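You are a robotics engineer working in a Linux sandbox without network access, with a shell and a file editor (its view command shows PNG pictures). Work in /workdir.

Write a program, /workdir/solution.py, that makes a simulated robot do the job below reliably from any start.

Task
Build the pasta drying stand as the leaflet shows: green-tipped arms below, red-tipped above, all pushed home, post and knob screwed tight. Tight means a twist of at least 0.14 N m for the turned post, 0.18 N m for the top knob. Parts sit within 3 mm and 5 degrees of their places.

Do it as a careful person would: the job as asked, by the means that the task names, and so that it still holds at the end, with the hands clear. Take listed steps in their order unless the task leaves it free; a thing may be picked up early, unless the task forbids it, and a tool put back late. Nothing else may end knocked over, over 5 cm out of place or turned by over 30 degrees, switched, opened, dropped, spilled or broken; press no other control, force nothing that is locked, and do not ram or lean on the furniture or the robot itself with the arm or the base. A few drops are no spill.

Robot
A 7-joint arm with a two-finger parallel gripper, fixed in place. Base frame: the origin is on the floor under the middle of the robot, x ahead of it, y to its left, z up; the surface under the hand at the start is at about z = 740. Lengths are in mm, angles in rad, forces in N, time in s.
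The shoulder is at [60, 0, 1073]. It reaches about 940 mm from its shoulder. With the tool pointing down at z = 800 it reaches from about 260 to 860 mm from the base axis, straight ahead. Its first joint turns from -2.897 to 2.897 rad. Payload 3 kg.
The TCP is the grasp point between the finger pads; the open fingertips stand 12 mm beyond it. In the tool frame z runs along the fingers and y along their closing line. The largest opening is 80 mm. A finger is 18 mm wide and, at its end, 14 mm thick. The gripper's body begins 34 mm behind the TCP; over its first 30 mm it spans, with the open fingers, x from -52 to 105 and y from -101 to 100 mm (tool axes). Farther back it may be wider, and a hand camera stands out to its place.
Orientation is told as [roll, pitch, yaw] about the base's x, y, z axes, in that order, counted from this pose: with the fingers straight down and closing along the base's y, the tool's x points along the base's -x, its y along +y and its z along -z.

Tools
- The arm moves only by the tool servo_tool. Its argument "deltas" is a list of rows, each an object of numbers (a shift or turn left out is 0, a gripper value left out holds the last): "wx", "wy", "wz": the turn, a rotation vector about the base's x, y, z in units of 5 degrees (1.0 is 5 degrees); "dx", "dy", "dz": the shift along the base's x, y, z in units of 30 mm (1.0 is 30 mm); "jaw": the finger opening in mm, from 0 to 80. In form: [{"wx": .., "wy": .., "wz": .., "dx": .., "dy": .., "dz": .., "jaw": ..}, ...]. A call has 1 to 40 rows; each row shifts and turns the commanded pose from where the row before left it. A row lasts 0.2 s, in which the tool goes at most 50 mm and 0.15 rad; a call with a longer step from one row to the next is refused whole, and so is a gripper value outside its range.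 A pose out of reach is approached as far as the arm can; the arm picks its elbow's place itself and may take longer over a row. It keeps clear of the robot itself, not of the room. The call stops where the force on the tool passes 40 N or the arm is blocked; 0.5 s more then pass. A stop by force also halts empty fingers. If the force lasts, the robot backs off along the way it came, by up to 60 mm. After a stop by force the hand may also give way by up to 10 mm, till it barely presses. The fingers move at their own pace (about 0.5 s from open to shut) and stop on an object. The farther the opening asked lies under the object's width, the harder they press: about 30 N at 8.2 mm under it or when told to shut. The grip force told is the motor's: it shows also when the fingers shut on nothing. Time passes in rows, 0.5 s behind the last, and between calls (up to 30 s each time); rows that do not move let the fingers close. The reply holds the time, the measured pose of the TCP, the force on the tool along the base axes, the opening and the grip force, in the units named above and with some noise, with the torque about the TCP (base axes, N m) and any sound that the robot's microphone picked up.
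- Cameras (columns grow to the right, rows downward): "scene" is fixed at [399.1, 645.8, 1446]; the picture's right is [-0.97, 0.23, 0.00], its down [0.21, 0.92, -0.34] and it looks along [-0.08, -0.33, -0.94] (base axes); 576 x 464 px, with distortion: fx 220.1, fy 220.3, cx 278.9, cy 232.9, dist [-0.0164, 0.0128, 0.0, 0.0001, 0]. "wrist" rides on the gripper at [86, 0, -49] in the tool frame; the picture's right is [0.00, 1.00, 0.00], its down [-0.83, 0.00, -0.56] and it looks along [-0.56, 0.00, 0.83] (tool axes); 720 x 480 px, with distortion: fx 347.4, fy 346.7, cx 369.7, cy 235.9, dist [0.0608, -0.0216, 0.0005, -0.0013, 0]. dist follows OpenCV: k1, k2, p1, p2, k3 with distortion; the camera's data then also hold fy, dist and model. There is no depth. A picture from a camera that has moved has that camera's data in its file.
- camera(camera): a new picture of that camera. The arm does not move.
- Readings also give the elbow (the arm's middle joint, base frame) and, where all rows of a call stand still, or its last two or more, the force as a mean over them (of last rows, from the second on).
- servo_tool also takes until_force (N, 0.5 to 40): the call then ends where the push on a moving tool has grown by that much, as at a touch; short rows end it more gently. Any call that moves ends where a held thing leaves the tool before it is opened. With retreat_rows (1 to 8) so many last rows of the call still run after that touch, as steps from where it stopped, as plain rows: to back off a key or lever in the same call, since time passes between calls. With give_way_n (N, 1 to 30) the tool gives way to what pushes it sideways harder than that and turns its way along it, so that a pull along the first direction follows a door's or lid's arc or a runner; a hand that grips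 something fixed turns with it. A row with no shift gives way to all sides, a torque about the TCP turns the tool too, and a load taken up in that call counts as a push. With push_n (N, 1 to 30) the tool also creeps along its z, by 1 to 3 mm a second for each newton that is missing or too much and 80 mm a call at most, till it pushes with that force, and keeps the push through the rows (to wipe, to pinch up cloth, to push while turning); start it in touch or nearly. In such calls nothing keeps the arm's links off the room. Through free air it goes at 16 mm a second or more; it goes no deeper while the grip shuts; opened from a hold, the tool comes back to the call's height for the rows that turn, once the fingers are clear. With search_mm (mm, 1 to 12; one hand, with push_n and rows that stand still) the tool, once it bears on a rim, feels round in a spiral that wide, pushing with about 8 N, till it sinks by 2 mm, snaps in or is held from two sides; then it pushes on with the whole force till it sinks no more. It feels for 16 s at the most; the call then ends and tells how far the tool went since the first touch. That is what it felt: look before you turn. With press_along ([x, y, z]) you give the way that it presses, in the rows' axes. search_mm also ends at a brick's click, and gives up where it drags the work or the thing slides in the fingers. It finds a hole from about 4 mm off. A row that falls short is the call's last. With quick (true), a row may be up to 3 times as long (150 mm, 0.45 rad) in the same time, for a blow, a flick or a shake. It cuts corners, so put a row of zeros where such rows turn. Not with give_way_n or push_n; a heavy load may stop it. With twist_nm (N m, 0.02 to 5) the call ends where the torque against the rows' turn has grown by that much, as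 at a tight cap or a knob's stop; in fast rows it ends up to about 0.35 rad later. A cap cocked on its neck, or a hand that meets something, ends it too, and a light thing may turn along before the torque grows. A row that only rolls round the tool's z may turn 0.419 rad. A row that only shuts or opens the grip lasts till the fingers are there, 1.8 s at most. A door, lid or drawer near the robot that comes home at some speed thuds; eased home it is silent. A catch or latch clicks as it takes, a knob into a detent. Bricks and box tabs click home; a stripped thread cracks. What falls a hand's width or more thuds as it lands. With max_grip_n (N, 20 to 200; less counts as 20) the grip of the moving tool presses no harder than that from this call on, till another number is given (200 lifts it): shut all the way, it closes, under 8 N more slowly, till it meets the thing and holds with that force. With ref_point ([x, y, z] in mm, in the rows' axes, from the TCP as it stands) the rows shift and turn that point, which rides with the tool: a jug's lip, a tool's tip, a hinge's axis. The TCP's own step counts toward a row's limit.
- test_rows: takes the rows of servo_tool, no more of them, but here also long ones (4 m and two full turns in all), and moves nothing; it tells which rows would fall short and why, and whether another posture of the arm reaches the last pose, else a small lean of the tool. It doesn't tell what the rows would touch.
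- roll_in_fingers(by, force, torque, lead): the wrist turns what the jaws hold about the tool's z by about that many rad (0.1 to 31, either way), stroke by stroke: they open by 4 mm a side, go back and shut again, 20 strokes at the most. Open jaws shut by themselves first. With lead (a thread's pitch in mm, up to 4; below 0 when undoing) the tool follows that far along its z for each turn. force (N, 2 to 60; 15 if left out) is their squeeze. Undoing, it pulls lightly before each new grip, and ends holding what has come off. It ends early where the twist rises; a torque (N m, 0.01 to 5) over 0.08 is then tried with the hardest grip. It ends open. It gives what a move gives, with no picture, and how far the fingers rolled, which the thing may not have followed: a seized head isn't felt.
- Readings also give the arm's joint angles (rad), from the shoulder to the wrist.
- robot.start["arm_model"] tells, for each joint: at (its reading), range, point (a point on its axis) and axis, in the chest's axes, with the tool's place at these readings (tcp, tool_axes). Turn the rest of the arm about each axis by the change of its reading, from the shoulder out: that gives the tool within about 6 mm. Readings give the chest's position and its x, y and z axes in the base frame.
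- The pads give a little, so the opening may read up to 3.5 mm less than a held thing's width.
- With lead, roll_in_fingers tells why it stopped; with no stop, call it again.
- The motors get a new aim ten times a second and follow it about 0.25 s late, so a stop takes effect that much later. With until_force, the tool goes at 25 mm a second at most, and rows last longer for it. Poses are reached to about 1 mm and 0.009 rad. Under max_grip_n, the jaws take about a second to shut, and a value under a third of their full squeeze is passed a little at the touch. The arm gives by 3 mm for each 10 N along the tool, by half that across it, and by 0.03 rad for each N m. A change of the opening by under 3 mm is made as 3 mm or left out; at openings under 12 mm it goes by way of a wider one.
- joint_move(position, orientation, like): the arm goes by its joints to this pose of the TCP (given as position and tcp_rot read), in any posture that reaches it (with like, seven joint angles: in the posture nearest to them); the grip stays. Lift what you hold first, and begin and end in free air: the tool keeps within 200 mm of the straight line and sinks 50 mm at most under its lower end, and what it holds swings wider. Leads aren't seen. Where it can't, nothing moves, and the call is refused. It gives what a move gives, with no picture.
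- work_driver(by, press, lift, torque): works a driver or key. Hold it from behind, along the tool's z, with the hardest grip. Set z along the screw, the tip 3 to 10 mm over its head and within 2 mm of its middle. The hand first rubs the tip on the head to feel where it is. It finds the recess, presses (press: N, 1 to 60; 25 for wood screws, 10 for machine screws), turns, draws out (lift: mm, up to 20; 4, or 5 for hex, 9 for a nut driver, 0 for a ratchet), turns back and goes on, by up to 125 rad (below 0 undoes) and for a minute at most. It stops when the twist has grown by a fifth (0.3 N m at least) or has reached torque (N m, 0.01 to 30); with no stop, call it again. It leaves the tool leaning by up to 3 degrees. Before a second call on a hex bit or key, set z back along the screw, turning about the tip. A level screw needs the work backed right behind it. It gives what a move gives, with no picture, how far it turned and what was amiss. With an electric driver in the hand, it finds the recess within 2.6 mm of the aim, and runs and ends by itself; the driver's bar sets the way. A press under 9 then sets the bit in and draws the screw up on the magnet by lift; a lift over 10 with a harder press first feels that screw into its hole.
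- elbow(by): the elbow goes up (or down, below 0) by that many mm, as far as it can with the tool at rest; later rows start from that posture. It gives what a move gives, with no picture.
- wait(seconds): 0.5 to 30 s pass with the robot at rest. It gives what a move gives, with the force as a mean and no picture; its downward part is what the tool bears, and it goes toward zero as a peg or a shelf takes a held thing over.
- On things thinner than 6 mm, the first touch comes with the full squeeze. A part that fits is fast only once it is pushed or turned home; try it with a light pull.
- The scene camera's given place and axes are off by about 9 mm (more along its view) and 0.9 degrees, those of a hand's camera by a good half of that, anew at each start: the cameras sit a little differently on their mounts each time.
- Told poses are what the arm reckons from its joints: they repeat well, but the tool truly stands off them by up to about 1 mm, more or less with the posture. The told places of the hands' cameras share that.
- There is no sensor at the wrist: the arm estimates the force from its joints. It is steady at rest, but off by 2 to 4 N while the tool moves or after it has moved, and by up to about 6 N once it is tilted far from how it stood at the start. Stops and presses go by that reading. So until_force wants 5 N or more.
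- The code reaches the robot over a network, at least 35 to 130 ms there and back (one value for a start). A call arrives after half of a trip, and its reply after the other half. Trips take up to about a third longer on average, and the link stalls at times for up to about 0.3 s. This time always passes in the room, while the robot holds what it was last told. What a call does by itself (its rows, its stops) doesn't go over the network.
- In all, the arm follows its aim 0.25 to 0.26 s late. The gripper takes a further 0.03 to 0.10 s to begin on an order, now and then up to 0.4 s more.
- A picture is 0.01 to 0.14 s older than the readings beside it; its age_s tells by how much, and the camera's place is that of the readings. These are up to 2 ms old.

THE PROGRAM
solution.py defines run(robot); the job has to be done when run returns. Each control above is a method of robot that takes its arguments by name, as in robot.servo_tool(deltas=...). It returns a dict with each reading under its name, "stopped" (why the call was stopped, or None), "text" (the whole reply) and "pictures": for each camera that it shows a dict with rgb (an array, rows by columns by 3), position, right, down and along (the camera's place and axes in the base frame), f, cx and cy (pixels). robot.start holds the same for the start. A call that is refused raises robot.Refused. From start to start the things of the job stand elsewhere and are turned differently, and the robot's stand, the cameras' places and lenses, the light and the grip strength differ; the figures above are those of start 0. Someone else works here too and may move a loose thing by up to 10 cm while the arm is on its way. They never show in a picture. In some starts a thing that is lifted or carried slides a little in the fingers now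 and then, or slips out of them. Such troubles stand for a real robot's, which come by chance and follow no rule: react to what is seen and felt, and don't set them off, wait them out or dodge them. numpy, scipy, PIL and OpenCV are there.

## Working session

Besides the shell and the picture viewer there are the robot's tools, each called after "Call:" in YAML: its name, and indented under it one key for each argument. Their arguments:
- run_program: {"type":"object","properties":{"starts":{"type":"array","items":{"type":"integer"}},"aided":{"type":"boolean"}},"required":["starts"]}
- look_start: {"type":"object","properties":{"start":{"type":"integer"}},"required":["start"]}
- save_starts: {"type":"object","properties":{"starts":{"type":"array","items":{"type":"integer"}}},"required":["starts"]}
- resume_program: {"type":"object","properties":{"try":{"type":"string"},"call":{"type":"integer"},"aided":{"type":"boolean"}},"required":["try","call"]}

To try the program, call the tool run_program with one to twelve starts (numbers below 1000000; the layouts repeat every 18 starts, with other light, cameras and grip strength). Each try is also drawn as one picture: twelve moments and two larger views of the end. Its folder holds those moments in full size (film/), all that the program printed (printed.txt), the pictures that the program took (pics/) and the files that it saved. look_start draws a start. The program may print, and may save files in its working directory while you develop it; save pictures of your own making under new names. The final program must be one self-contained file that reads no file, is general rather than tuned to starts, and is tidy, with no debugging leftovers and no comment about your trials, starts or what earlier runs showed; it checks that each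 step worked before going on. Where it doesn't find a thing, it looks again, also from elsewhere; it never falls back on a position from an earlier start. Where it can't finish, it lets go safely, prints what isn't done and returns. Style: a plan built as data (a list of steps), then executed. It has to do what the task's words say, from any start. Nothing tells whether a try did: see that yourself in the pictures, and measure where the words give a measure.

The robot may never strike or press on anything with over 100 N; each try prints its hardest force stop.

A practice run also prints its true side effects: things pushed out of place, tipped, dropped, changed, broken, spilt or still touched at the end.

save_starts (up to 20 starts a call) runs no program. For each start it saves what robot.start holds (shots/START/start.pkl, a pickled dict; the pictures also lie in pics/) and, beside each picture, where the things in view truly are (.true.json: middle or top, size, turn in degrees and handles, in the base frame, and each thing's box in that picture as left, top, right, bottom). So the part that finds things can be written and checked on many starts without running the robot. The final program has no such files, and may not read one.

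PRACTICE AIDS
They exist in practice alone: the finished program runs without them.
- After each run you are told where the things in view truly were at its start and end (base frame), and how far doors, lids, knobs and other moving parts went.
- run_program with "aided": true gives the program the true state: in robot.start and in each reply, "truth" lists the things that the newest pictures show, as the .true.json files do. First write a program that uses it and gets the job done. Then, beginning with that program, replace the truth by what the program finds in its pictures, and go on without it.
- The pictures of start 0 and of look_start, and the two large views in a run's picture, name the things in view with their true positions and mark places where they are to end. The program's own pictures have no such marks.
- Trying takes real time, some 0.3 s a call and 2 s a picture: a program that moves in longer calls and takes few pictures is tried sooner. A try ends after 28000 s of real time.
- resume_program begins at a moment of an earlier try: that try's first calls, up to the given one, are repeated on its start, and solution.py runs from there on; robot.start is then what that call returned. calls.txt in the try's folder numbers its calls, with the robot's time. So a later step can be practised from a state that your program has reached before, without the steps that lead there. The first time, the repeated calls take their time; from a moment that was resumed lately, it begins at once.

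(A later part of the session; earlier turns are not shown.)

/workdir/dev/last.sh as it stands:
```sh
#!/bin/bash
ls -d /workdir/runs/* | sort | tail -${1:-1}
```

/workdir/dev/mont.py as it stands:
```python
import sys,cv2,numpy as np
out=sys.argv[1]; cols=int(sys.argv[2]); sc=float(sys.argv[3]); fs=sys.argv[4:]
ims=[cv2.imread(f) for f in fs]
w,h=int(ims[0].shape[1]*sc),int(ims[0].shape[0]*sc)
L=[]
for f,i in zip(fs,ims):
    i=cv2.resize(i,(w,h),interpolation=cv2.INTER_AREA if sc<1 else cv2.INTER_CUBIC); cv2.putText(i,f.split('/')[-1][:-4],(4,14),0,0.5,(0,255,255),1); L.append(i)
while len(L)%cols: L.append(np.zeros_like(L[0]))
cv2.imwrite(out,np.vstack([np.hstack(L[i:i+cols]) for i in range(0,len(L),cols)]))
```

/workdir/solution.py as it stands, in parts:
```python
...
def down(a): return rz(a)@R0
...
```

```bash
cd /workdir
for r in 006 007 009 010 011; do echo "== $r"; grep -h -i "roll" runs/${r}_start3/log.txt | cut -c1-420 | head -8; grep -n "roll_in" runs/${r}_start3/solution.py | cut -c1-220; done; grep -n "def run" -A32 runs/016_start3/solution.py | cut -c1-230; tail -5 runs/016_start3/calls.txt
```

```text
== 006
== 007
roll t 72.4 p [235.4 552.9 952.1] rpy [-0.004, -0.005, 0.68] F [0.0, 0.3, 0.2] T [0.19, 0.04, -0.05] gap 17.7 0.1 |  mean force: [-0.06, 0.29, 0.21] fingers rolled: 10.001 strokes: 5
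roll t 109.3 p [236.6 553.2 950.5] rpy [-0.007, -0.002, 0.096] F [0.9, 1.3, -0.2] T [-0.06, 0.24, 0.03] gap 17.7 0.0 |  mean force: [0.92, 1.32, -0.1] fingers rolled: 10.001 strokes: 4
roll t 142.0 p [237.1 552.4 949. ] rpy [0.002, 0.012, 1.098] F [-0.8, 0.3, 1.2] T [0.01, -0.03, -0.09] gap 17.9 0.1 | it turns too hard, or the strokes slip, at about 0.19 N m mean force: [-0.62, 0.41, 0.86] fingers rolled: 5.079 strokes: 4 stopped: it turns too hard, or the strokes slip, at about 0.19 N m
112:        a.note(robot.roll_in_fingers(by=10,force=30,torque=0.2,lead=1.25)); a.sync(); a.st('roll'); a.pic('p4'); a.tr('post','foot')
== 009
== 010
roll t 251.7 p [235.5 548.6 986.2] rpy [-0.003, -0.005, -0.368] F [-0.4, 1.5, 1.1] T [-0.08, -0.01, 0.0] gap 48.4 0.1 |  mean force: [-0.43, 1.61, 0.97] fingers rolled: 17.453 strokes: 7
118:    a.note(robot.roll_in_fingers(by=19,force=20,torque=0.1,lead=1.25)); a.sync(); a.st('roll'); a.pic('k4'); a.tr('knob','hub','post','foot')
== 011
roll t 309.1 p [235.2 548.5 984.2] rpy [-0.01, 0.005, 0.203] F [0.8, 0.7, 1.7] T [-0.1, 0.07, -0.12] gap 48.4 0.1 |  mean force: [0.86, 0.57, 1.8] fingers rolled: 12.008 strokes: 5
roll t 359.4 p [235.7 548.5 982.4] rpy [0.007, 0.015, 2.447] F [-0.5, 1.0, 0.4] T [0.02, 0.01, -0.07] gap 48.9 0.0 | the twist at the wrist rose to the torque asked for mean force: [-0.63, 1.01, 0.35] fingers rolled: 7.767 strokes: 5 stopped: the twist at the wrist rose to the torque asked for
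108:        a.note(robot.roll_in_fingers(by=12,force=20,torque=0.08,lead=1.25)); a.sync(); a.st('roll'); a.log(yaws())
107:def run(robot):
108-    a=Arm(robot); K=Kin(pickle.load(open('/workdir/shots/3/start.pkl','rb')))
109-    hub=np.array([232.3,559,907.]); u=hd(np.radians(148)); H=hub+[0,0,14]; v=np.cross(UP,u)
110-    F0=a.F; name='long'; half=114
111-    def L(tag=''):
112-        f=a.F-F0; a.pic(); T={t['name'][:4]:t for t in a.truth if t['centre'][2]>800 or 'foot' in t['name']}
113-        d=half-(np.array(T[name]['centre'])-T['arm ']['centre'])@u
114-        a.log(tag,np.array([(a.p-H)@u-114,(a.p-H)@v,(a.p-H)[2]]).round(1),np.array([f@u,f@v,f[2]]).round(1),'Tu',round(a.T@u,2),'depth',round(d,1),'foot',T['marb']['centre'],T['marb']['tilt'],'arm z',T[name]['centre'][2],T[nam
115-    def twist(n,feed,amp):
116-        sg=1; ang=0
117-        for i in range(n):
118-            w=np.radians(amp*sg-ang); ang=amp*sg; sg=-sg
119-            a.move(-u*feed,u*w,astep=0.14); L('twist')
120-        a.move([0,0,0],-u*np.radians(ang),astep=0.14); L('twist')
121-        a.move(u*2,n=2); L('ease'); a.jaw(30); L('open'); a.move(UP*130); L('up')
122-    a.move(-u*10,n=4); L('in'); twist(11,2.5,25); a.pic('a1')
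123-    arm=np.array([588,352,764.]); R=frame(hd(np.radians(45)),-UP); g=arm+hd(np.radians(45))*20
124-    jmd(a,K,g+[0,0,290],R); a.go(g+[0,0,50],jaw=30); a.fine(g,R); a.pic('a0'); a.jaw(0); a.st('shut')
125-    a.move([0,0,290]); u=hd(np.radians(148+45)); v=np.cross(UP,u); R=frame(u,-UP)
126-    H=np.array([t['centre'] for t in a.truth if 'hub' in t['name']][0])+[0,0,10]; name='shor'; half=94
127-    p=H+u*(114+15); jmd(a,K,p+[0,0,110],R); a.fine(p,R); a.fine(H+u*(114+3),R); F0=a.F; a.pic('a2')
128-    a.move(-u*9,n=4); L('in'); twist(14,2,18); a.pic('a3'); a.pic('s','scene')
245 501.1 s camera
246 502.5 s servo_tool
247 502.5 s camera
248 502.6 s camera
249 502.7 s camera
```

```bash
mkdir -p /workdir/src && cd /workdir && cat > src/a_base.py <<'EOF'
"""Builds the pasta drying stand: post, hub, knob, four green-tipped and four red-tipped arms.

Lengths are in mm, angles in rad.  A pose is a 4 x 4 matrix, in the base frame unless said
otherwise.  A part's frame has its origin at its lower (or plain) end and its z along its axis.
"""
import itertools
import re
import warnings
from dataclasses import dataclass

import cv2
import numpy as np
from numpy.linalg import inv, norm
from scipy.spatial import ConvexHull
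from scipy.spatial.transform import Rotation


class Setback(Exception):
    """A step did not work out, and may be tried again."""


# ---------------------------------------------------------------------------------- geometry

X, Y, Z = np.eye(3)
DEG = np.pi / 180


def unit(v):
    return np.asarray(v, float) / norm(v, axis=-1, keepdims=True)


def heading(angle):
    return np.array([np.cos(angle), np.sin(angle), 0.0])


def bearing(v):
    return np.arctan2(v[1], v[0])


def wrap(angle, period=2 * np.pi):
    return (angle + period / 2) % period - period / 2


def pose(position=(0, 0, 0), turn=(0, 0, 0)):
    result = np.eye(4)
    result[:3, :3] = cv2.Rodrigues(np.array(turn, float))[0]
    result[:3, 3] = position
    return result


def frame(position, x, z):
    """The pose whose z axis is z and whose x axis is as near to x as that allows."""
    z = unit(z)
    y = unit(np.cross(z, x))
    result = pose(position)
    result[:3, :3] = np.column_stack([np.cross(y, z), y, z])
    return result


def origin(place):
    return place[:3, 3]


def axis(place, index=2):
    return place[:3, index]


def apply(place, points):
    return np.asarray(points, float) @ place[:3, :3].T + place[:3, 3]


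def about(point, turn):
    """The motion that turns things about a point."""
    return pose(point) @ pose(turn=turn) @ pose(-np.asarray(point, float))


def difference(start, end):
    """The shift and the turn that lead from one pose to another."""
    return origin(end) - origin(start), Rotation.from_matrix(end[:3, :3] @ start[:3, :3].T).as_rotvec()


def between(start, end, count):
    """So many poses in even steps from start (left out) to end."""
    shift, turn = difference(start, end)
    return [pose(shift * s) @ about(origin(start), turn * s) @ start for s in np.arange(1, count + 1) / count]


def grid(*values):
    return np.array(list(itertools.product(*values)), float)


EOF
cat > src/b_parts.py <<'EOF'
# ------------------------------------------------------------------------------------- parts

TABLE_Z = 740.0
FOOT_TOP, STUD_TOP = 22.0, 36.0                 # heights over the table
POST_WOOD, POST_LENGTH = 145.0, 213.0
HUB_HEIGHT, HUB_FLAT, HOLE_BOTTOM = 56.0, 29.0, 8.0
RACK_HEIGHT = 24.0                              # of an arm's axis over the table
TIP_LENGTH = 28.0


class Piece:
    """A convex body of one material."""

    def __init__(self, material, points, is_round=False):
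        self.material, self.points, self.is_round = material, points, is_round
        self.planes = np.unique(ConvexHull(points).equations.round(5), axis=0)
        self.low, self.high = points.min(axis=0), points.max(axis=0)

    def distance(self, points):
        """How far the points are from the box or cylinder round the piece."""
        offset, half = np.abs(points - (self.low + self.high) / 2), (self.high - self.low) / 2
        if self.is_round:
            offset, half = np.stack([norm(offset[..., :2], axis=-1), offset[..., 2]], axis=-1), half[1:]
        outside = offset - half
        return norm(np.maximum(outside, 0), axis=-1) + np.minimum(outside.max(axis=-1), 0)

    def entry(self, eye, points):
        """Where the rays from the eye enter the piece: 1 is at their points, inf is a miss."""
        height = self.planes[:, :3] @ eye + self.planes[:, 3]
        slope = (points - eye) @ self.planes[:, :3].T
        reach = -height / np.where(np.abs(slope) < 1e-9, 1e-9, slope)
        near = np.where(slope <= -1e-9, reach, 0).max(axis=1)
        far = np.where(slope > -1e-9, reach, np.inf).min(axis=1)
        return np.where(near < far, near, np.inf)


def turned(material, profile, sides=36, phase=0.0):
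    """A body round the z axis, from (radius, height) pairs."""
    angles = phase + np.arange(sides) * 2 * np.pi / sides
    return Piece(material, np.array([r * heading(a) + z * Z for r, z in profile for a in angles]), True)


@dataclass(eq=False)
class Part:
    name: str
    pieces: list
    width: float = 0.0      # where the fingers hold it

    @property
    def length(self):
        return max(piece.high[2] for piece in self.pieces)


@dataclass(eq=False)
class Thing:
    part: Part
    place: np.ndarray

    def moved(self, motion):
        return Thing(self.part, motion @ self.place)

    @property
    def middle(self):
        return apply(self.place, Z * self.part.length / 2)

    def distance(self, points):
        local = apply(inv(self.place), points)
        return np.min([piece.distance(local) for piece in self.part.pieces], axis=0)


def tipped_arm(colour, length):
    wood = turned("wood", [(5.0, 0), (6, 1.2), (6, length - TIP_LENGTH)])
    tip = turned(colour, [(6.1, length - TIP_LENGTH), (6.1, length - 2), (4.5, length)])
    return Part(f"{colour}-tipped arm", [wood, tip], 12)


CORNER = 1 / np.cos(np.pi / 8)
FOOT = Part("foot", [turned("white", [(80, 0), (80, 18), (76, FOOT_TOP)], 96)])
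POST = Part("post", [turned("wood", [(18, 0), (18, 6), (15, 14)]),
                     turned("wood", [(15, 14), (15, POST_WOOD - 14)]),
                     turned("wood", [(15, POST_WOOD - 14), (18, POST_WOOD - 6), (18, POST_WOOD)]),
                     turned("steel", [(5, POST_WOOD), (5, POST_LENGTH - 12), (4, POST_LENGTH)])], 29)
HUB = Part("hub", [turned("dark", [(HUB_FLAT * CORNER, 0), (HUB_FLAT * CORNER, 48), (20 * CORNER, HUB_HEIGHT)],
                          8, np.pi / 8)], 58)
KNOB = Part("knob", [turned("wood", [(11, 0), (11, 5)]),
                     turned("wood", [(11, 5), (15, 11), (16, 18), (14.5, 26), (9, 32), (1, 34)])], 32)
GREEN, RED = tipped_arm("green", 170), tipped_arm("red", 130)
LEAFLET_LEAN = 27 * DEG
LEAFLET = Part("leaflet", [Piece("white", grid((0, 1), (-210, 210), (0, 297)))])
RACK = Part("rack", [Piece("dark", grid((-55, 55), (-85, 85), (0, 28)))])

# The places of the parts in the stand, whose frame is the foot's with x along a low hole.
HUB_BASE = FOOT_TOP + POST_WOOD
SEAT = {FOOT: pose(), POST: pose(Z * FOOT_TOP), HUB: pose(Z * HUB_BASE), KNOB: pose(Z * (HUB_BASE + HUB_HEIGHT))}
HOLES = {part: [frame(heading(a) * HOLE_BOTTOM + Z * (HUB_BASE + height), Z, heading(a))
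                for a in first + np.arange(4) * np.pi / 2]
         for part, height, first in ((GREEN, 14, 0.0), (RED, 38, np.pi / 4))}


def fingers(gap):
    """The two fingers, in the tool's frame."""
    outline = [(x, y, z) for x in (-10, 10) for y, z in ((0, 13), (15, 13), (17, -8), (32, -36), (0, -36))]
    return Part("fingers", [Piece("finger", (outline + Y * gap / 2) * (1, side, 1)) for side in (-1, 1)])


EOF
cat > src/d_motion.py <<'EOF'
# ------------------------------------------------------------------- kinematics and clearance

HAND_DOWN = np.diag([-1.0, 1.0, -1.0])
FAR_REACH = 680.0       # how far out the hand goes while it is high up


def balls(radius, xs, ys, zs):
    return grid(xs, ys, zs, [radius])


HAND_BALLS = np.vstack([balls(16, (-36, -12, 12, 30), np.linspace(-85, 85, 8), (-50, -85)),
                        balls(20, (58, 87), (-8, 8), (-54,)),
                        balls(25, (-60, 60), (0,), (-125,)),
                        balls(48, (0,), (0,), (-125, -165, -207, -245))])


def finger_balls(gap):
    return np.vstack([balls(7, (-3, 3), (-gap / 2 - 7, gap / 2 + 7), (5, -5)),
                      balls(11, (0,), (-gap / 2 - 13, gap / 2 + 13), (-22,))])


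def part_balls(thing):
    rows = [(*apply(thing.place, Z * z), piece.high[1]) for piece in thing.part.pieces
            for z in np.linspace(piece.low[2], piece.high[2], 2 + int((piece.high[2] - piece.low[2]) / 15))]
    return np.array(rows)


class Kinematics:
    """The arm's own model, worked out for many postures at once."""

    def __init__(self, start):
        model = start["arm_model"]
        chest_x, _, chest_z = start["chest axes"]
        chest = frame(start["chest position"], chest_x, chest_z)
        self.rest = np.array(model["at"])
        self.low, self.high = np.transpose(model["range"])
        self.points = apply(chest, model["point"])
        self.axes = unit(np.array(model["axis"]) @ chest[:3, :3].T)
        self.tool = chest @ frame(model["tcp"], model["tool_axes"][0], model["tool_axes"][2])
        self.shoulder = self.points[0]

    def outward(self, point):
        """The level line from the shoulder to a point."""
        return (point - self.shoulder) * (1, 1, 0)

    def forward(self, joints):
        """The tool's poses, and a point and the axis of each joint."""
        motion = np.tile(np.eye(4), (len(joints), 1, 1))
        points, axes = [], []
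        for point, line, change in zip(self.points, self.axes, (joints - self.rest).T):
            points.append(motion[:, :3, :3] @ point + motion[:, :3, 3])
            axes.append(motion[:, :3, :3] @ line)
            step = np.tile(np.eye(4), (len(joints), 1, 1))
            step[:, :3, :3] = Rotation.from_rotvec(np.outer(change, line)).as_matrix()
            step[:, :3, 3] = point - step[:, :3, :3] @ point
            motion = motion @ step
        return motion @ self.tool, np.stack(points, axis=1), np.stack(axes, axis=1)

    def solve(self, goals, seeds, margin=0.2):
        """The postures near the seeds that reach the goals, and whether each does."""
        goals, low, high = np.array(goals), self.low + margin, self.high - margin
        joints = np.clip(seeds, low, high)
        reached, busy = np.zeros(len(joints), bool), np.arange(len(joints))
        for _ in range(60):
            tools, points, axes = self.forward(joints[busy])
            turn = Rotation.from_matrix(goals[busy, :3, :3] @ tools[:, :3, :3].transpose(0, 2, 1)).as_rotvec()
            error = np.hstack([(goals[busy, :3, 3] - tools[:, :3, 3]) / 300, turn])
            reached[busy] = norm(error, axis=1) < 1e-3
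            jacobian = np.concatenate([np.cross(axes, tools[:, None, :3, 3] - points) / 300, axes], axis=2)
            ease = np.tile([1, 1, 0.5, 1, 1, 1, 1], (len(busy), 1))
            for _ in range(2):
                eased = jacobian * ease[..., None]
                square = eased.transpose(0, 2, 1) @ eased + 1e-3 * np.eye(6)
                step = ease * (eased @ np.linalg.solve(square, error[..., None]))[..., 0]
                ease = ease * ~np.where(step < 0, joints[busy] <= low, joints[busy] >= high)
            step *= 0.4 / np.maximum(np.abs(step).max(axis=1, keepdims=True), 0.4)
            joints[busy] = np.clip(joints[busy] + step, low, high)
            busy = busy[~reached[busy]]
            if not len(busy):
                break
        return joints, reached

    def seeds(self, goal):
        """Postures to solve from: with the elbow up and to either side, or with the wrist bent."""
        out = bearing(self.outward(origin(goal)))
        if axis(goal)[2] > -0.5:
            side = np.sign(np.cross(heading(out), axis(goal))[2])
            return [[out - 0.4 * side, 0.5, 0, 2, -side * twist, 1.5, roll]
                    for twist in (-1.3, 1.3) for roll in (-2.4, -0.8, 0.8)]
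        roll = wrap(out - bearing(-axis(goal, 0)) + 0.8) - 0.8
        return [[out - swivel, 0.5, swivel, 2, 0, 1, roll] for swivel in (0, -1.2, 1.2)]

    def awkwardness(self, joints):
        """Grows as the elbow leaves the top of its circle and as joints near their ends."""
        _, points, _ = self.forward(joints)
        side = unit(np.cross(points[:, 4] - self.shoulder, Z))
        swing = np.abs(((points[:, 3] - self.shoulder) * side).sum(axis=1))
        slack = np.minimum(joints - self.low, self.high - joints)
        stretch = np.maximum(1.0 - joints[:, 3], 0)
        return swing / 60 + 8 * np.maximum(0.5 - slack, 0).sum(axis=1) + 25 * stretch ** 2 + np.abs(joints[:, 2]) / 2

    def clearance(self, joints, tool_balls, obstacles):
        """For each posture, the least distance from the arm to the obstacles and to the table."""
        tools, points, axes = self.forward(joints)
        elbow, wrist = points[:, 3], points[:, 4]
        links = [(wrist + axes[:, 5] * 85, 47), (wrist + axes[:, 5] * 85 - axes[:, 4] * 70, 45),
                 ((wrist + tools[:, :3, 3] - tools[:, :3, 2] * 207) / 2, 52), (wrist, 57)]
        links += [(wrist + (elbow - wrist) * share, 65) for share in (0.25, 0.5, 0.75, 1.0)]
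        on_tool = tool_balls[:, :3] @ tools[:, :3, :3].transpose(0, 2, 1) + tools[:, None, :3, 3]
        centres = np.concatenate([on_tool, np.stack([centre for centre, _ in links], axis=1)], axis=1)
        radii = np.r_[tool_balls[:, 3], [radius for _, radius in links]]
        over_table = (centres[..., 2] - TABLE_Z - radii).min(axis=1)
        apart = np.full(len(joints), 100.0)
        for thing in obstacles:
            apart = np.minimum(apart, (thing.distance(centres) - radii).min(axis=1))
        return apart, over_table


# ------------------------------------------------------------------------------------ the hand

class Hand:
    """The robot's controls in terms of poses; keeps track of the aim and of what is held."""

    def __init__(self, robot):
        self.robot = robot
        self.kinematics = Kinematics(robot.start)
        self.held = None        # a Thing, placed in the tool's frame
        self.note(robot.start)
        self.aim = self.place

    def note(self, reply):
        self.reply = reply
        self.place = pose(reply["position"])
        self.place[:3, :3] = Rotation.from_euler("xyz", reply["tcp_rot"]).as_matrix() @ HAND_DOWN
        self.joints = np.array(reply["joint angles"])
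        self.force = np.array(reply["wrist_force"])
        self.gap = reply["finger_gap"]
        if reply["stopped"]:
            self.aim = self.place

    def check_hold(self):
        if self.held and self.gap < self.held.part.width * 0.6 - 2:
            name, self.held = self.held.part.name, None
            raise Setback(f"the {name} slipped out of the fingers")

    def follow(self, aims, step=40.0, swing=0.14, jaw=None, **options):
        """Moves the tool through the poses.  Tells whether it got there without a stop."""
        rows = []
        for aim in aims:
            shift, turn = difference(self.aim, aim)
            count = int(np.ceil(max(norm(shift) / step, norm(turn) / swing, 1)))
            values = np.r_[shift / 30, turn / (5 * DEG)] / count
            row = dict(zip(("dx", "dy", "dz", "wx", "wy", "wz"), values.tolist()))
            rows += [row if jaw is None else dict(row, jaw=float(jaw))] * count
            self.aim = aim
        for first in range(0, len(rows), 40):
            self.note(self.robot.servo_tool(deltas=rows[first:first + 40], **options))
            self.check_hold()
            if self.reply["stopped"]:
                return False
        return True

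    def go(self, aim, **options):
        """A straight move on which nothing should be met."""
        if not self.follow([aim], **options):
            raise Setback(f"a move was stopped: {self.reply['stopped']}")

    def shift(self, by, **options):
        self.go(pose(by) @ self.aim, **options)

    def feel(self, by, force=8):
        """A slow move that ends at a touch.  Tells whether there was one."""
        return not self.follow([pose(by) @ self.aim], step=4, until_force=force)

    def settle(self, goal, point=(0, 0, 0)):
        """Goes to a pose and trims the aim till a point of the tool reads right."""
        self.go(goal, step=20)
        for _ in range(5):
            error = apply(goal, point) - apply(self.place, point)
            if norm(error) < 0.45:
                break
            self.shift(error * 0.7)

    def set_jaw(self, opening):
        self.follow([self.aim], jaw=opening)

    def release(self, opening):
        self.held = None
        self.set_jaw(opening)

    def swing_to(self, joints):
        """A move by the joints, which also fixes the elbow's place."""
        goal = self.kinematics.forward(joints[None])[0][0]
        with warnings.catch_warnings():
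            warnings.simplefilter("ignore")     # Euler angles are not unique for a level hand
            angles = Rotation.from_matrix(goal[:3, :3] @ HAND_DOWN).as_euler("xyz")
        self.aim = goal
        self.note(self.robot.joint_move(position=origin(goal).tolist(), orientation=angles.tolist(),
                                        like=joints.tolist()))
        self.check_hold()
        if self.reply["stopped"]:
            raise Setback(f"a move was stopped: {self.reply['stopped']}")

    def roll(self, **options):
        """Screws down what is between the fingers.  Tells how far they rolled and why they stopped."""
        self.note(self.robot.roll_in_fingers(**options))
        self.aim = self.place
        rolled = re.search(r"fingers rolled: (-?[\d.]+)", self.reply["text"])
        return float(rolled[1]) if rolled else 0.0, self.reply["stopped"]

    def body(self, gap=None, held=None):
        """The hand as balls in the tool's frame."""
        return np.vstack([HAND_BALLS, finger_balls(self.gap if gap is None else gap)]
                         + ([part_balls(held)] if held else []))

    def choose(self, options, obstacles, body, room=20.0):
        """The best of the options, each a cost and a run of tool poses that ends at the work.

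        Gives its index and the posture for its first pose."""
        kinematics = self.kinematics
        trials = [(index, seed) for index, (_, run) in enumerate(options) for seed in kinematics.seeds(run[-1])]
        indices, joints = np.array([index for index, _ in trials]), np.array([seed for _, seed in trials])
        strain, apart = np.zeros(len(trials)), np.full(len(trials), np.inf)
        for stage in reversed(range(len(options[0][1]))):
            joints, reached = kinematics.solve([options[index][1][stage] for index in indices], joints)
            indices, joints, strain, apart = (values[reached] for values in (indices, joints, strain, apart))
            if not len(indices):
                raise Setback("the place is out of reach")
            distance, over_table = kinematics.clearance(joints, body, obstacles)
            apart = np.minimum(apart, np.where(over_table < 1, -1, distance))
            strain = np.maximum(strain, kinematics.awkwardness(joints))
        crowding = 20 * np.maximum(1 - apart / room, 0) ** 2 + np.where(apart < 1, 1000, 0)
        way = np.abs(joints - self.joints).sum(axis=1) / 5
        best = np.argmin(np.array([options[index][0] for index in indices]) + strain + crowding + way)
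        if apart[best] < 1:
            raise Setback("there is no room for the hand")
        return indices[best], joints[best]

    def raised(self, joints, height):
        """The poses and postures on the way up to a height, drawing in where the reach calls for it."""
        kinematics = self.kinematics
        start = kinematics.forward(joints[None])[0][0]
        rise, out = max(height - origin(start)[2], 0), kinematics.outward(origin(start))
        inward = unit(out) * min(max(norm(out) - FAR_REACH, 0), rise)
        run = [start] + between(start, pose(Z * rise - inward) @ start, 1 + int(rise / 25))
        postures, reached = kinematics.solve(run, np.tile(joints, (len(run), 1)), margin=0.03)
        return run[-1], postures, reached.all()

    def travel(self, joints, obstacles):
        """Goes to a posture: up as far as needed, across by the joints, and down."""
        kinematics, body = self.kinematics, self.body(held=self.held)
        routes = []
        for height in TABLE_Z + np.array([0, 130, 190, 250, 310, 370, 430]):
            (top, up, can_rise), (_, down, can_sink) = self.raised(self.joints, height), self.raised(joints, height)
            if can_rise and can_sink:
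                across = np.linspace(up[-1], down[-1], 3 + int(np.abs(down[-1] - up[-1]).max() / 0.05))
                upright = np.minimum(*kinematics.clearance(np.vstack([up, down]), body, obstacles))
                ends = min(upright[0], upright[len(up)], 10)
                room = min(np.minimum(*kinematics.clearance(across, body, obstacles)).min(), 30)
                routes.append((min(room, upright.min() - ends + 30) - height / 1000, top, across))
                if room == 30 and upright.min() >= ends:
                    break
        if not routes or max(route[0] for route in routes) < 5:
            raise Setback("there is no free way for the arm")
        _, top, across = max(routes, key=lambda route: route[0])
        if norm(origin(top) - origin(self.place)) > 5:
            self.go(top)
        for posture in self.legs(across):
            self.swing_to(posture)
        goal = kinematics.forward(joints[None])[0][0]
        if norm(origin(goal) - origin(self.aim)) > 2:
            self.go(goal)

    def legs(self, postures):
        """Splits a move by the joints till the tool keeps near a straight line on each leg."""
        path = self.kinematics.forward(postures)[0][:, :3, 3]
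        stray = norm(path - np.linspace(path[0], path[-1], len(path)), axis=1).max()
        sag = min(path[0, 2], path[-1, 2]) - path[:, 2].min()
        if len(path) < 3 or (stray < 120 and sag < 25):
            return [postures[-1]]
        half = len(path) // 2
        return self.legs(postures[:half + 1]) + self.legs(postures[half:])


EOF
cat > dev/hooks.py <<'EOF'


# ---- dev hooks
import pickle as _pk, time as _tm
np.set_printoptions(precision=2, suppress=True, linewidth=200)
_LOG = open('log.txt', 'w')
def log(*a): print(*a, file=_LOG, flush=True)
def truth_things(truth):
    out = []
    for t in truth:
        n = t['name']; c = np.array(t['centre'], float); y = t['yaw'] * DEG
        if 'foot' in n: out.append(Thing(FOOT, pose([c[0], c[1], TABLE_Z])))
        elif 'hub' in n: out.append(Thing(HUB, pose(c - Z * 28, Z * y)))
        elif 'knob' in n: out.append(Thing(KNOB, pose(c - Z * 17)))
        elif 'post' in n: out.append(Thing(POST, frame(c - heading(y) * 106.5, Z, heading(y)) if t['tilt'] > 45 else pose(c - Z * 106.5)))
        elif 'tipped' in n:
            p = GREEN if 'green' in n else RED; u = heading(y + np.pi / 2); out.append(Thing(p, frame(c - u * p.length / 2, Z, u)))
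        elif 'leaflet' in n:
            u = heading(y + np.pi / 2); out.append(Thing(LEAFLET, frame(np.array([c[0], c[1], TABLE_Z]) - u * 96, u, Z * np.cos(LEAFLET_LEAN) + u * np.sin(LEAFLET_LEAN))))
    return out
EOF
cat src/a_base.py src/b_parts.py src/d_motion.py dev/hooks.py > solution.py; cat >> solution.py <<'EOF'
def run(robot):
    h = Hand(robot); K = h.kinematics; seen = {}; shots = []
    def snap(tag):
        r = robot.camera(camera='wrist'); h.note(r)
        for t in r['truth']: seen[(t['name'], tuple(t['centre']))] = t
        shots.append(dict(tag=tag, pic=r['pictures']['wrist'], tool=h.place, gap=h.gap, q=h.joints))
        _pk.dump((shots, list(seen.values())), open('data.pkl', 'wb'))
    def visit(tag, opts, obst):
        t0 = _tm.process_time()
        try:
            i, q = h.choose(opts, obst, h.body()); t1 = _tm.process_time(); h.travel(q, obst)
        except Setback as e: log(tag, 'SETBACK', e); return
        log(tag, i, q, 'err', difference(opts[i][1][0], h.place)[0], 'cpu %.2f %.2f' % (t1 - t0, _tm.process_time() - t1), h.reply['t']); snap(tag)
    h.go(pose(Z * (1100 - origin(h.place)[2])) @ h.aim)
    for a in (5, 45, 85):
        u = heading(a * DEG); tool = frame(K.shoulder * (1, 1, 0) + u * 470 + Z * 1180, -u, -Z * np.cos(.25) - u * np.sin(.25))
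        visit('survey', [(0, [tool])], [])
    things = truth_things(seen.values()); log([t.part.name for t in things])
    foot = next(t for t in things if t.part is FOOT); c = origin(foot.place) + Z * FOOT_TOP; out = bearing(K.outward(c))
    for yaw, hgt, side in ((-100, 130, 0), (-90, 270, 110), (0, 270, -110), (10, 130, 0), (130, 270, 0), (140, 130, 0)):
        opts = []
        for d in (0, -20, 20, -40, 40):
            u = heading(out + np.pi + (yaw + d) * DEG)
            opts.append((abs(d) / 10, [frame(c + Z * hgt + u * (0.6 * (hgt + 49) - 86) + np.cross(Z, u) * side, u, -Z)]))
        visit('foot', opts, things)
    for part in (POST, HUB, KNOB, GREEN, RED):
        t = next(t for t in things if t.part is part)
        if part in (HUB, KNOB):
            g = origin(t.place) + Z * (38 if part is HUB else 20)
            base = [(0, frame(g, apply(t.place, heading(k * np.pi / 4)) - origin(t.place), -Z)) for k in range(8)]
        else:
            g = apply(t.place, Z * (100 if part is POST else 85))
            base = [(abs(r) / 3 + abs(p), frame(g, axis(t.place), -Z) @ pose(turn=X * r * DEG) @ pose(turn=Y * p * DEG)) for r in (0, -7, 7, -14, 14) for p in (0, 6)]
        visit(part.name, [(cst, [b @ pose(-Z * 90), b @ pose(-Z * 45)]) for cst, b in base], things)
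EOF
cat > dev/build.sh <<'EOF'
#!/bin/bash
# build.sh [extra dev files]: solution.py = src + extras
cd /workdir; cat src/*.py "$@" > solution.py; python3 -m py_compile solution.py
EOF
chmod +x dev/build.sh; python3 -m py_compile solution.py && echo ok
```

```text
ok
```

Call:
run_program:
  starts: [0,2]
  aided: true

```text
start 0: the program crashed; ended at 3 s after 3 calls; force stops 0; side effects: none; picture: runs/020_start0/film.png
truly, at the start (base frame, mm): marble foot middle [301.0, 513.0, 758.0], turned -36.0 degrees; arm hub middle [581.0, 514.0, 768.0], turned -119.0 degrees; long green-tipped arm middle [51.0, 819.0, 764.0], turned -45.0 degrees; long green-tipped arm middle [81.0, 789.0, 764.0], turned -45.0 degrees; long green-tipped arm middle [110.0, 759.0, 764.0], turned -45.0 degrees; long green-tipped arm middle [140.0, 730.0, 764.0], turned -45.0 degrees; short red-tipped arm middle [518.0, 352.0, 764.0], turned -45.0 degrees; short red-tipped arm middle [547.0, 322.0, 764.0], turned -45.0 degrees; short red-tipped arm middle [577.0, 293.0, 764.0], turned -45.0 degrees; short red-tipped arm middle [607.0, 263.0, 764.0], turned -45.0 degrees; turned post middle [117.0, 581.0, 758.0], turned -155.0 degrees; top knob middle [386.0, 687.0, 757.0], turned 18.0 degrees
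truly, at the end (base frame, mm): marble foot middle [301.0, 513.0, 758.0], turned -36.0 degrees; arm hub middle [581.0, 514.0, 768.0], turned -119.0 degrees; long green-tipped arm middle [51.0, 819.0, 764.0], turned -45.0 degrees; long green-tipped arm middle [81.0, 789.0, 764.0], turned -45.0 degrees; long green-tipped arm middle [110.0, 759.0, 764.0], turned -45.0 degrees; long green-tipped arm middle [140.0, 730.0, 764.0], turned -45.0 degrees; short red-tipped arm middle [518.0, 352.0, 764.0], turned -45.0 degrees; short red-tipped arm middle [547.0, 322.0, 764.0], turned -45.0 degrees; short red-tipped arm middle [577.0, 293.0, 764.0], turned -45.0 degrees; short red-tipped arm middle [607.0, 263.0, 764.0], turned -45.0 degrees; turned post middle [117.0, 581.0, 758.0], turned -155.0 degrees; top knob middle [386.0, 687.0, 757.0], turned 18.0 degrees
Traceback (most recent call last):
  File "solution.py", line 517, in run
    visit('survey', [(0, [tool])], [])
    ~~~~~^^^^^^^^^^^^^^^^^^^^^^^^^^^^^
  File "solution.py", line 513, in visit
    log(tag, i, q, 'err', difference(opts[i][1][0], h.place)[0], 'cpu %.2f %.2f' % (t1 - t0, _tm.process_time() - t1), h.reply['t']); snap(tag)
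                                                                                                                                      ~~~~^^^^^
  File "solution.py", line 504, in snap
    r = robot.camera(camera='wrist'); h.note(r)
                                      ~~~~~~^^^
  File "solution.py", line 329, in note
    self.place = pose(reply["position"])
                      ~~~~~^^^^^^^^^^^^
KeyError: 'position'

start 2: the program crashed; ended at 3 s after 3 calls; force stops 0; side effects: none; picture: runs/020_start2/film.png
truly, at the start (base frame, mm): marble foot middle [470.0, 500.0, 758.0], turned -43.0 degrees; arm hub middle [393.0, 333.0, 768.0], turned 11.0 degrees; long green-tipped arm middle [51.0, 819.0, 764.0], turned -45.0 degrees; long green-tipped arm middle [81.0, 789.0, 764.0], turned -45.0 degrees; long green-tipped arm middle [110.0, 759.0, 764.0], turned -45.0 degrees; long green-tipped arm middle [140.0, 730.0, 764.0], turned -45.0 degrees; short red-tipped arm middle [518.0, 352.0, 764.0], turned -45.0 degrees; short red-tipped arm middle [547.0, 322.0, 764.0], turned -45.0 degrees; short red-tipped arm middle [577.0, 293.0, 764.0], turned -45.0 degrees; short red-tipped arm middle [607.0, 263.0, 764.0], turned -45.0 degrees; turned post middle [280.0, 413.0, 758.0], turned 4.0 degrees; top knob middle [353.0, 601.0, 757.0], turned -153.0 degrees
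truly, at the end (base frame, mm): marble foot middle [470.0, 500.0, 758.0], turned -43.0 degrees; arm hub middle [393.0, 333.0, 768.0], turned 11.0 degrees; long green-tipped arm middle [51.0, 819.0, 764.0], turned -45.0 degrees; long green-tipped arm middle [81.0, 789.0, 764.0], turned -45.0 degrees; long green-tipped arm middle [110.0, 759.0, 764.0], turned -45.0 degrees; long green-tipped arm middle [140.0, 730.0, 764.0], turned -45.0 degrees; short red-tipped arm middle [518.0, 352.0, 764.0], turned -45.0 degrees; short red-tipped arm middle [547.0, 322.0, 764.0], turned -45.0 degrees; short red-tipped arm middle [577.0, 293.0, 764.0], turned -45.0 degrees; short red-tipped arm middle [607.0, 263.0, 764.0], turned -45.0 degrees; turned post middle [280.0, 413.0, 758.0], turned 4.0 degrees; top knob middle [353.0, 601.0, 757.0], turned -153.0 degrees
Traceback (most recent call last):
  File "solution.py", line 517, in run
    visit('survey', [(0, [tool])], [])
    ~~~~~^^^^^^^^^^^^^^^^^^^^^^^^^^^^^
  File "solution.py", line 513, in visit
    log(tag, i, q, 'err', difference(opts[i][1][0], h.place)[0], 'cpu %.2f %.2f' % (t1 - t0, _tm.process_time() - t1), h.reply['t']); snap(tag)
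                                                                                                                                      ~~~~^^^^^
  File "solution.py", line 504, in snap
    r = robot.camera(camera='wrist'); h.note(r)
                                      ~~~~~~^^^
  File "solution.py", line 329, in note
    self.place = pose(reply["position"])
                      ~~~~~^^^^^^^^^^^^
KeyError: 'position'
```

```bash
cd /workdir && for d in $(dev/last.sh 2); do cat $d/log.txt; cat $d/printed.txt | tail -5; done; python3 dev/mont.py dev/m.png 4 0.62 $(ls $(dev/last.sh)/pics/*wrist.png | tail -14)
```

```text
survey 0 [ 0.09 -0.12  0.    1.89  0.    1.62  0.  ] err [-0.21 -0.26  0.6 ] cpu 0.00 0.00 3.0
                                      ~~~~~~^^^
  File "solution.py", line 329, in note
    self.place = pose(reply["position"])
                      ~~~~~^^^^^^^^^^^^
KeyError: 'position'
survey 0 [ 0.09 -0.12 -0.    1.89  0.    1.62  0.  ] err [ 0.59 -0.36  0.1 ] cpu 0.00 0.00 2.7
                                      ~~~~~~^^^
  File "solution.py", line 329, in note
    self.place = pose(reply["position"])
                      ~~~~~^^^^^^^^^^^^
KeyError: 'position'
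```

View /workdir/dev/m.png

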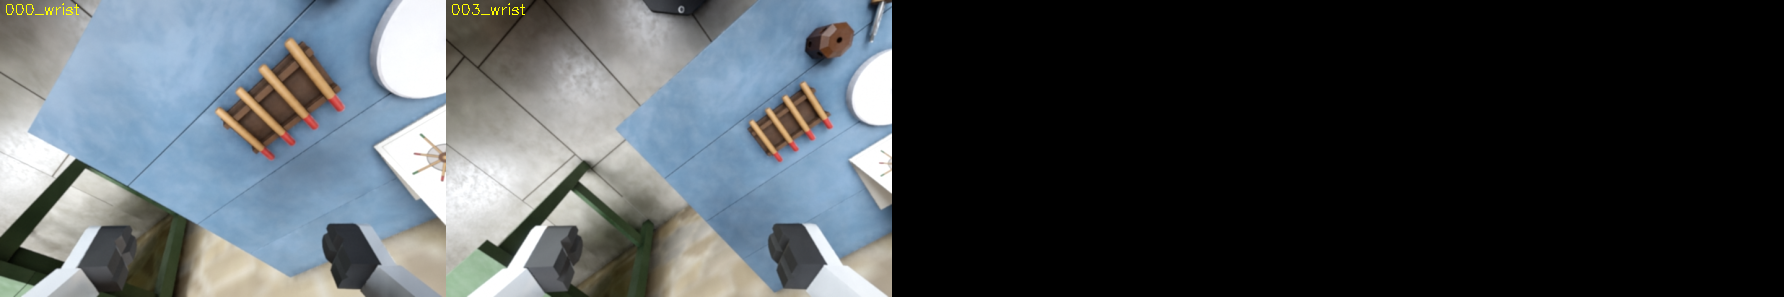

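```bash
cd /workdir && sed -i "s/r = robot.camera(camera='wrist'); h.note(r)/r = robot.camera(camera='wrist')/" solution.py && sed -n '/^def run/,$p' solution.py > dev/gather.py
```

```text
(no output)
```

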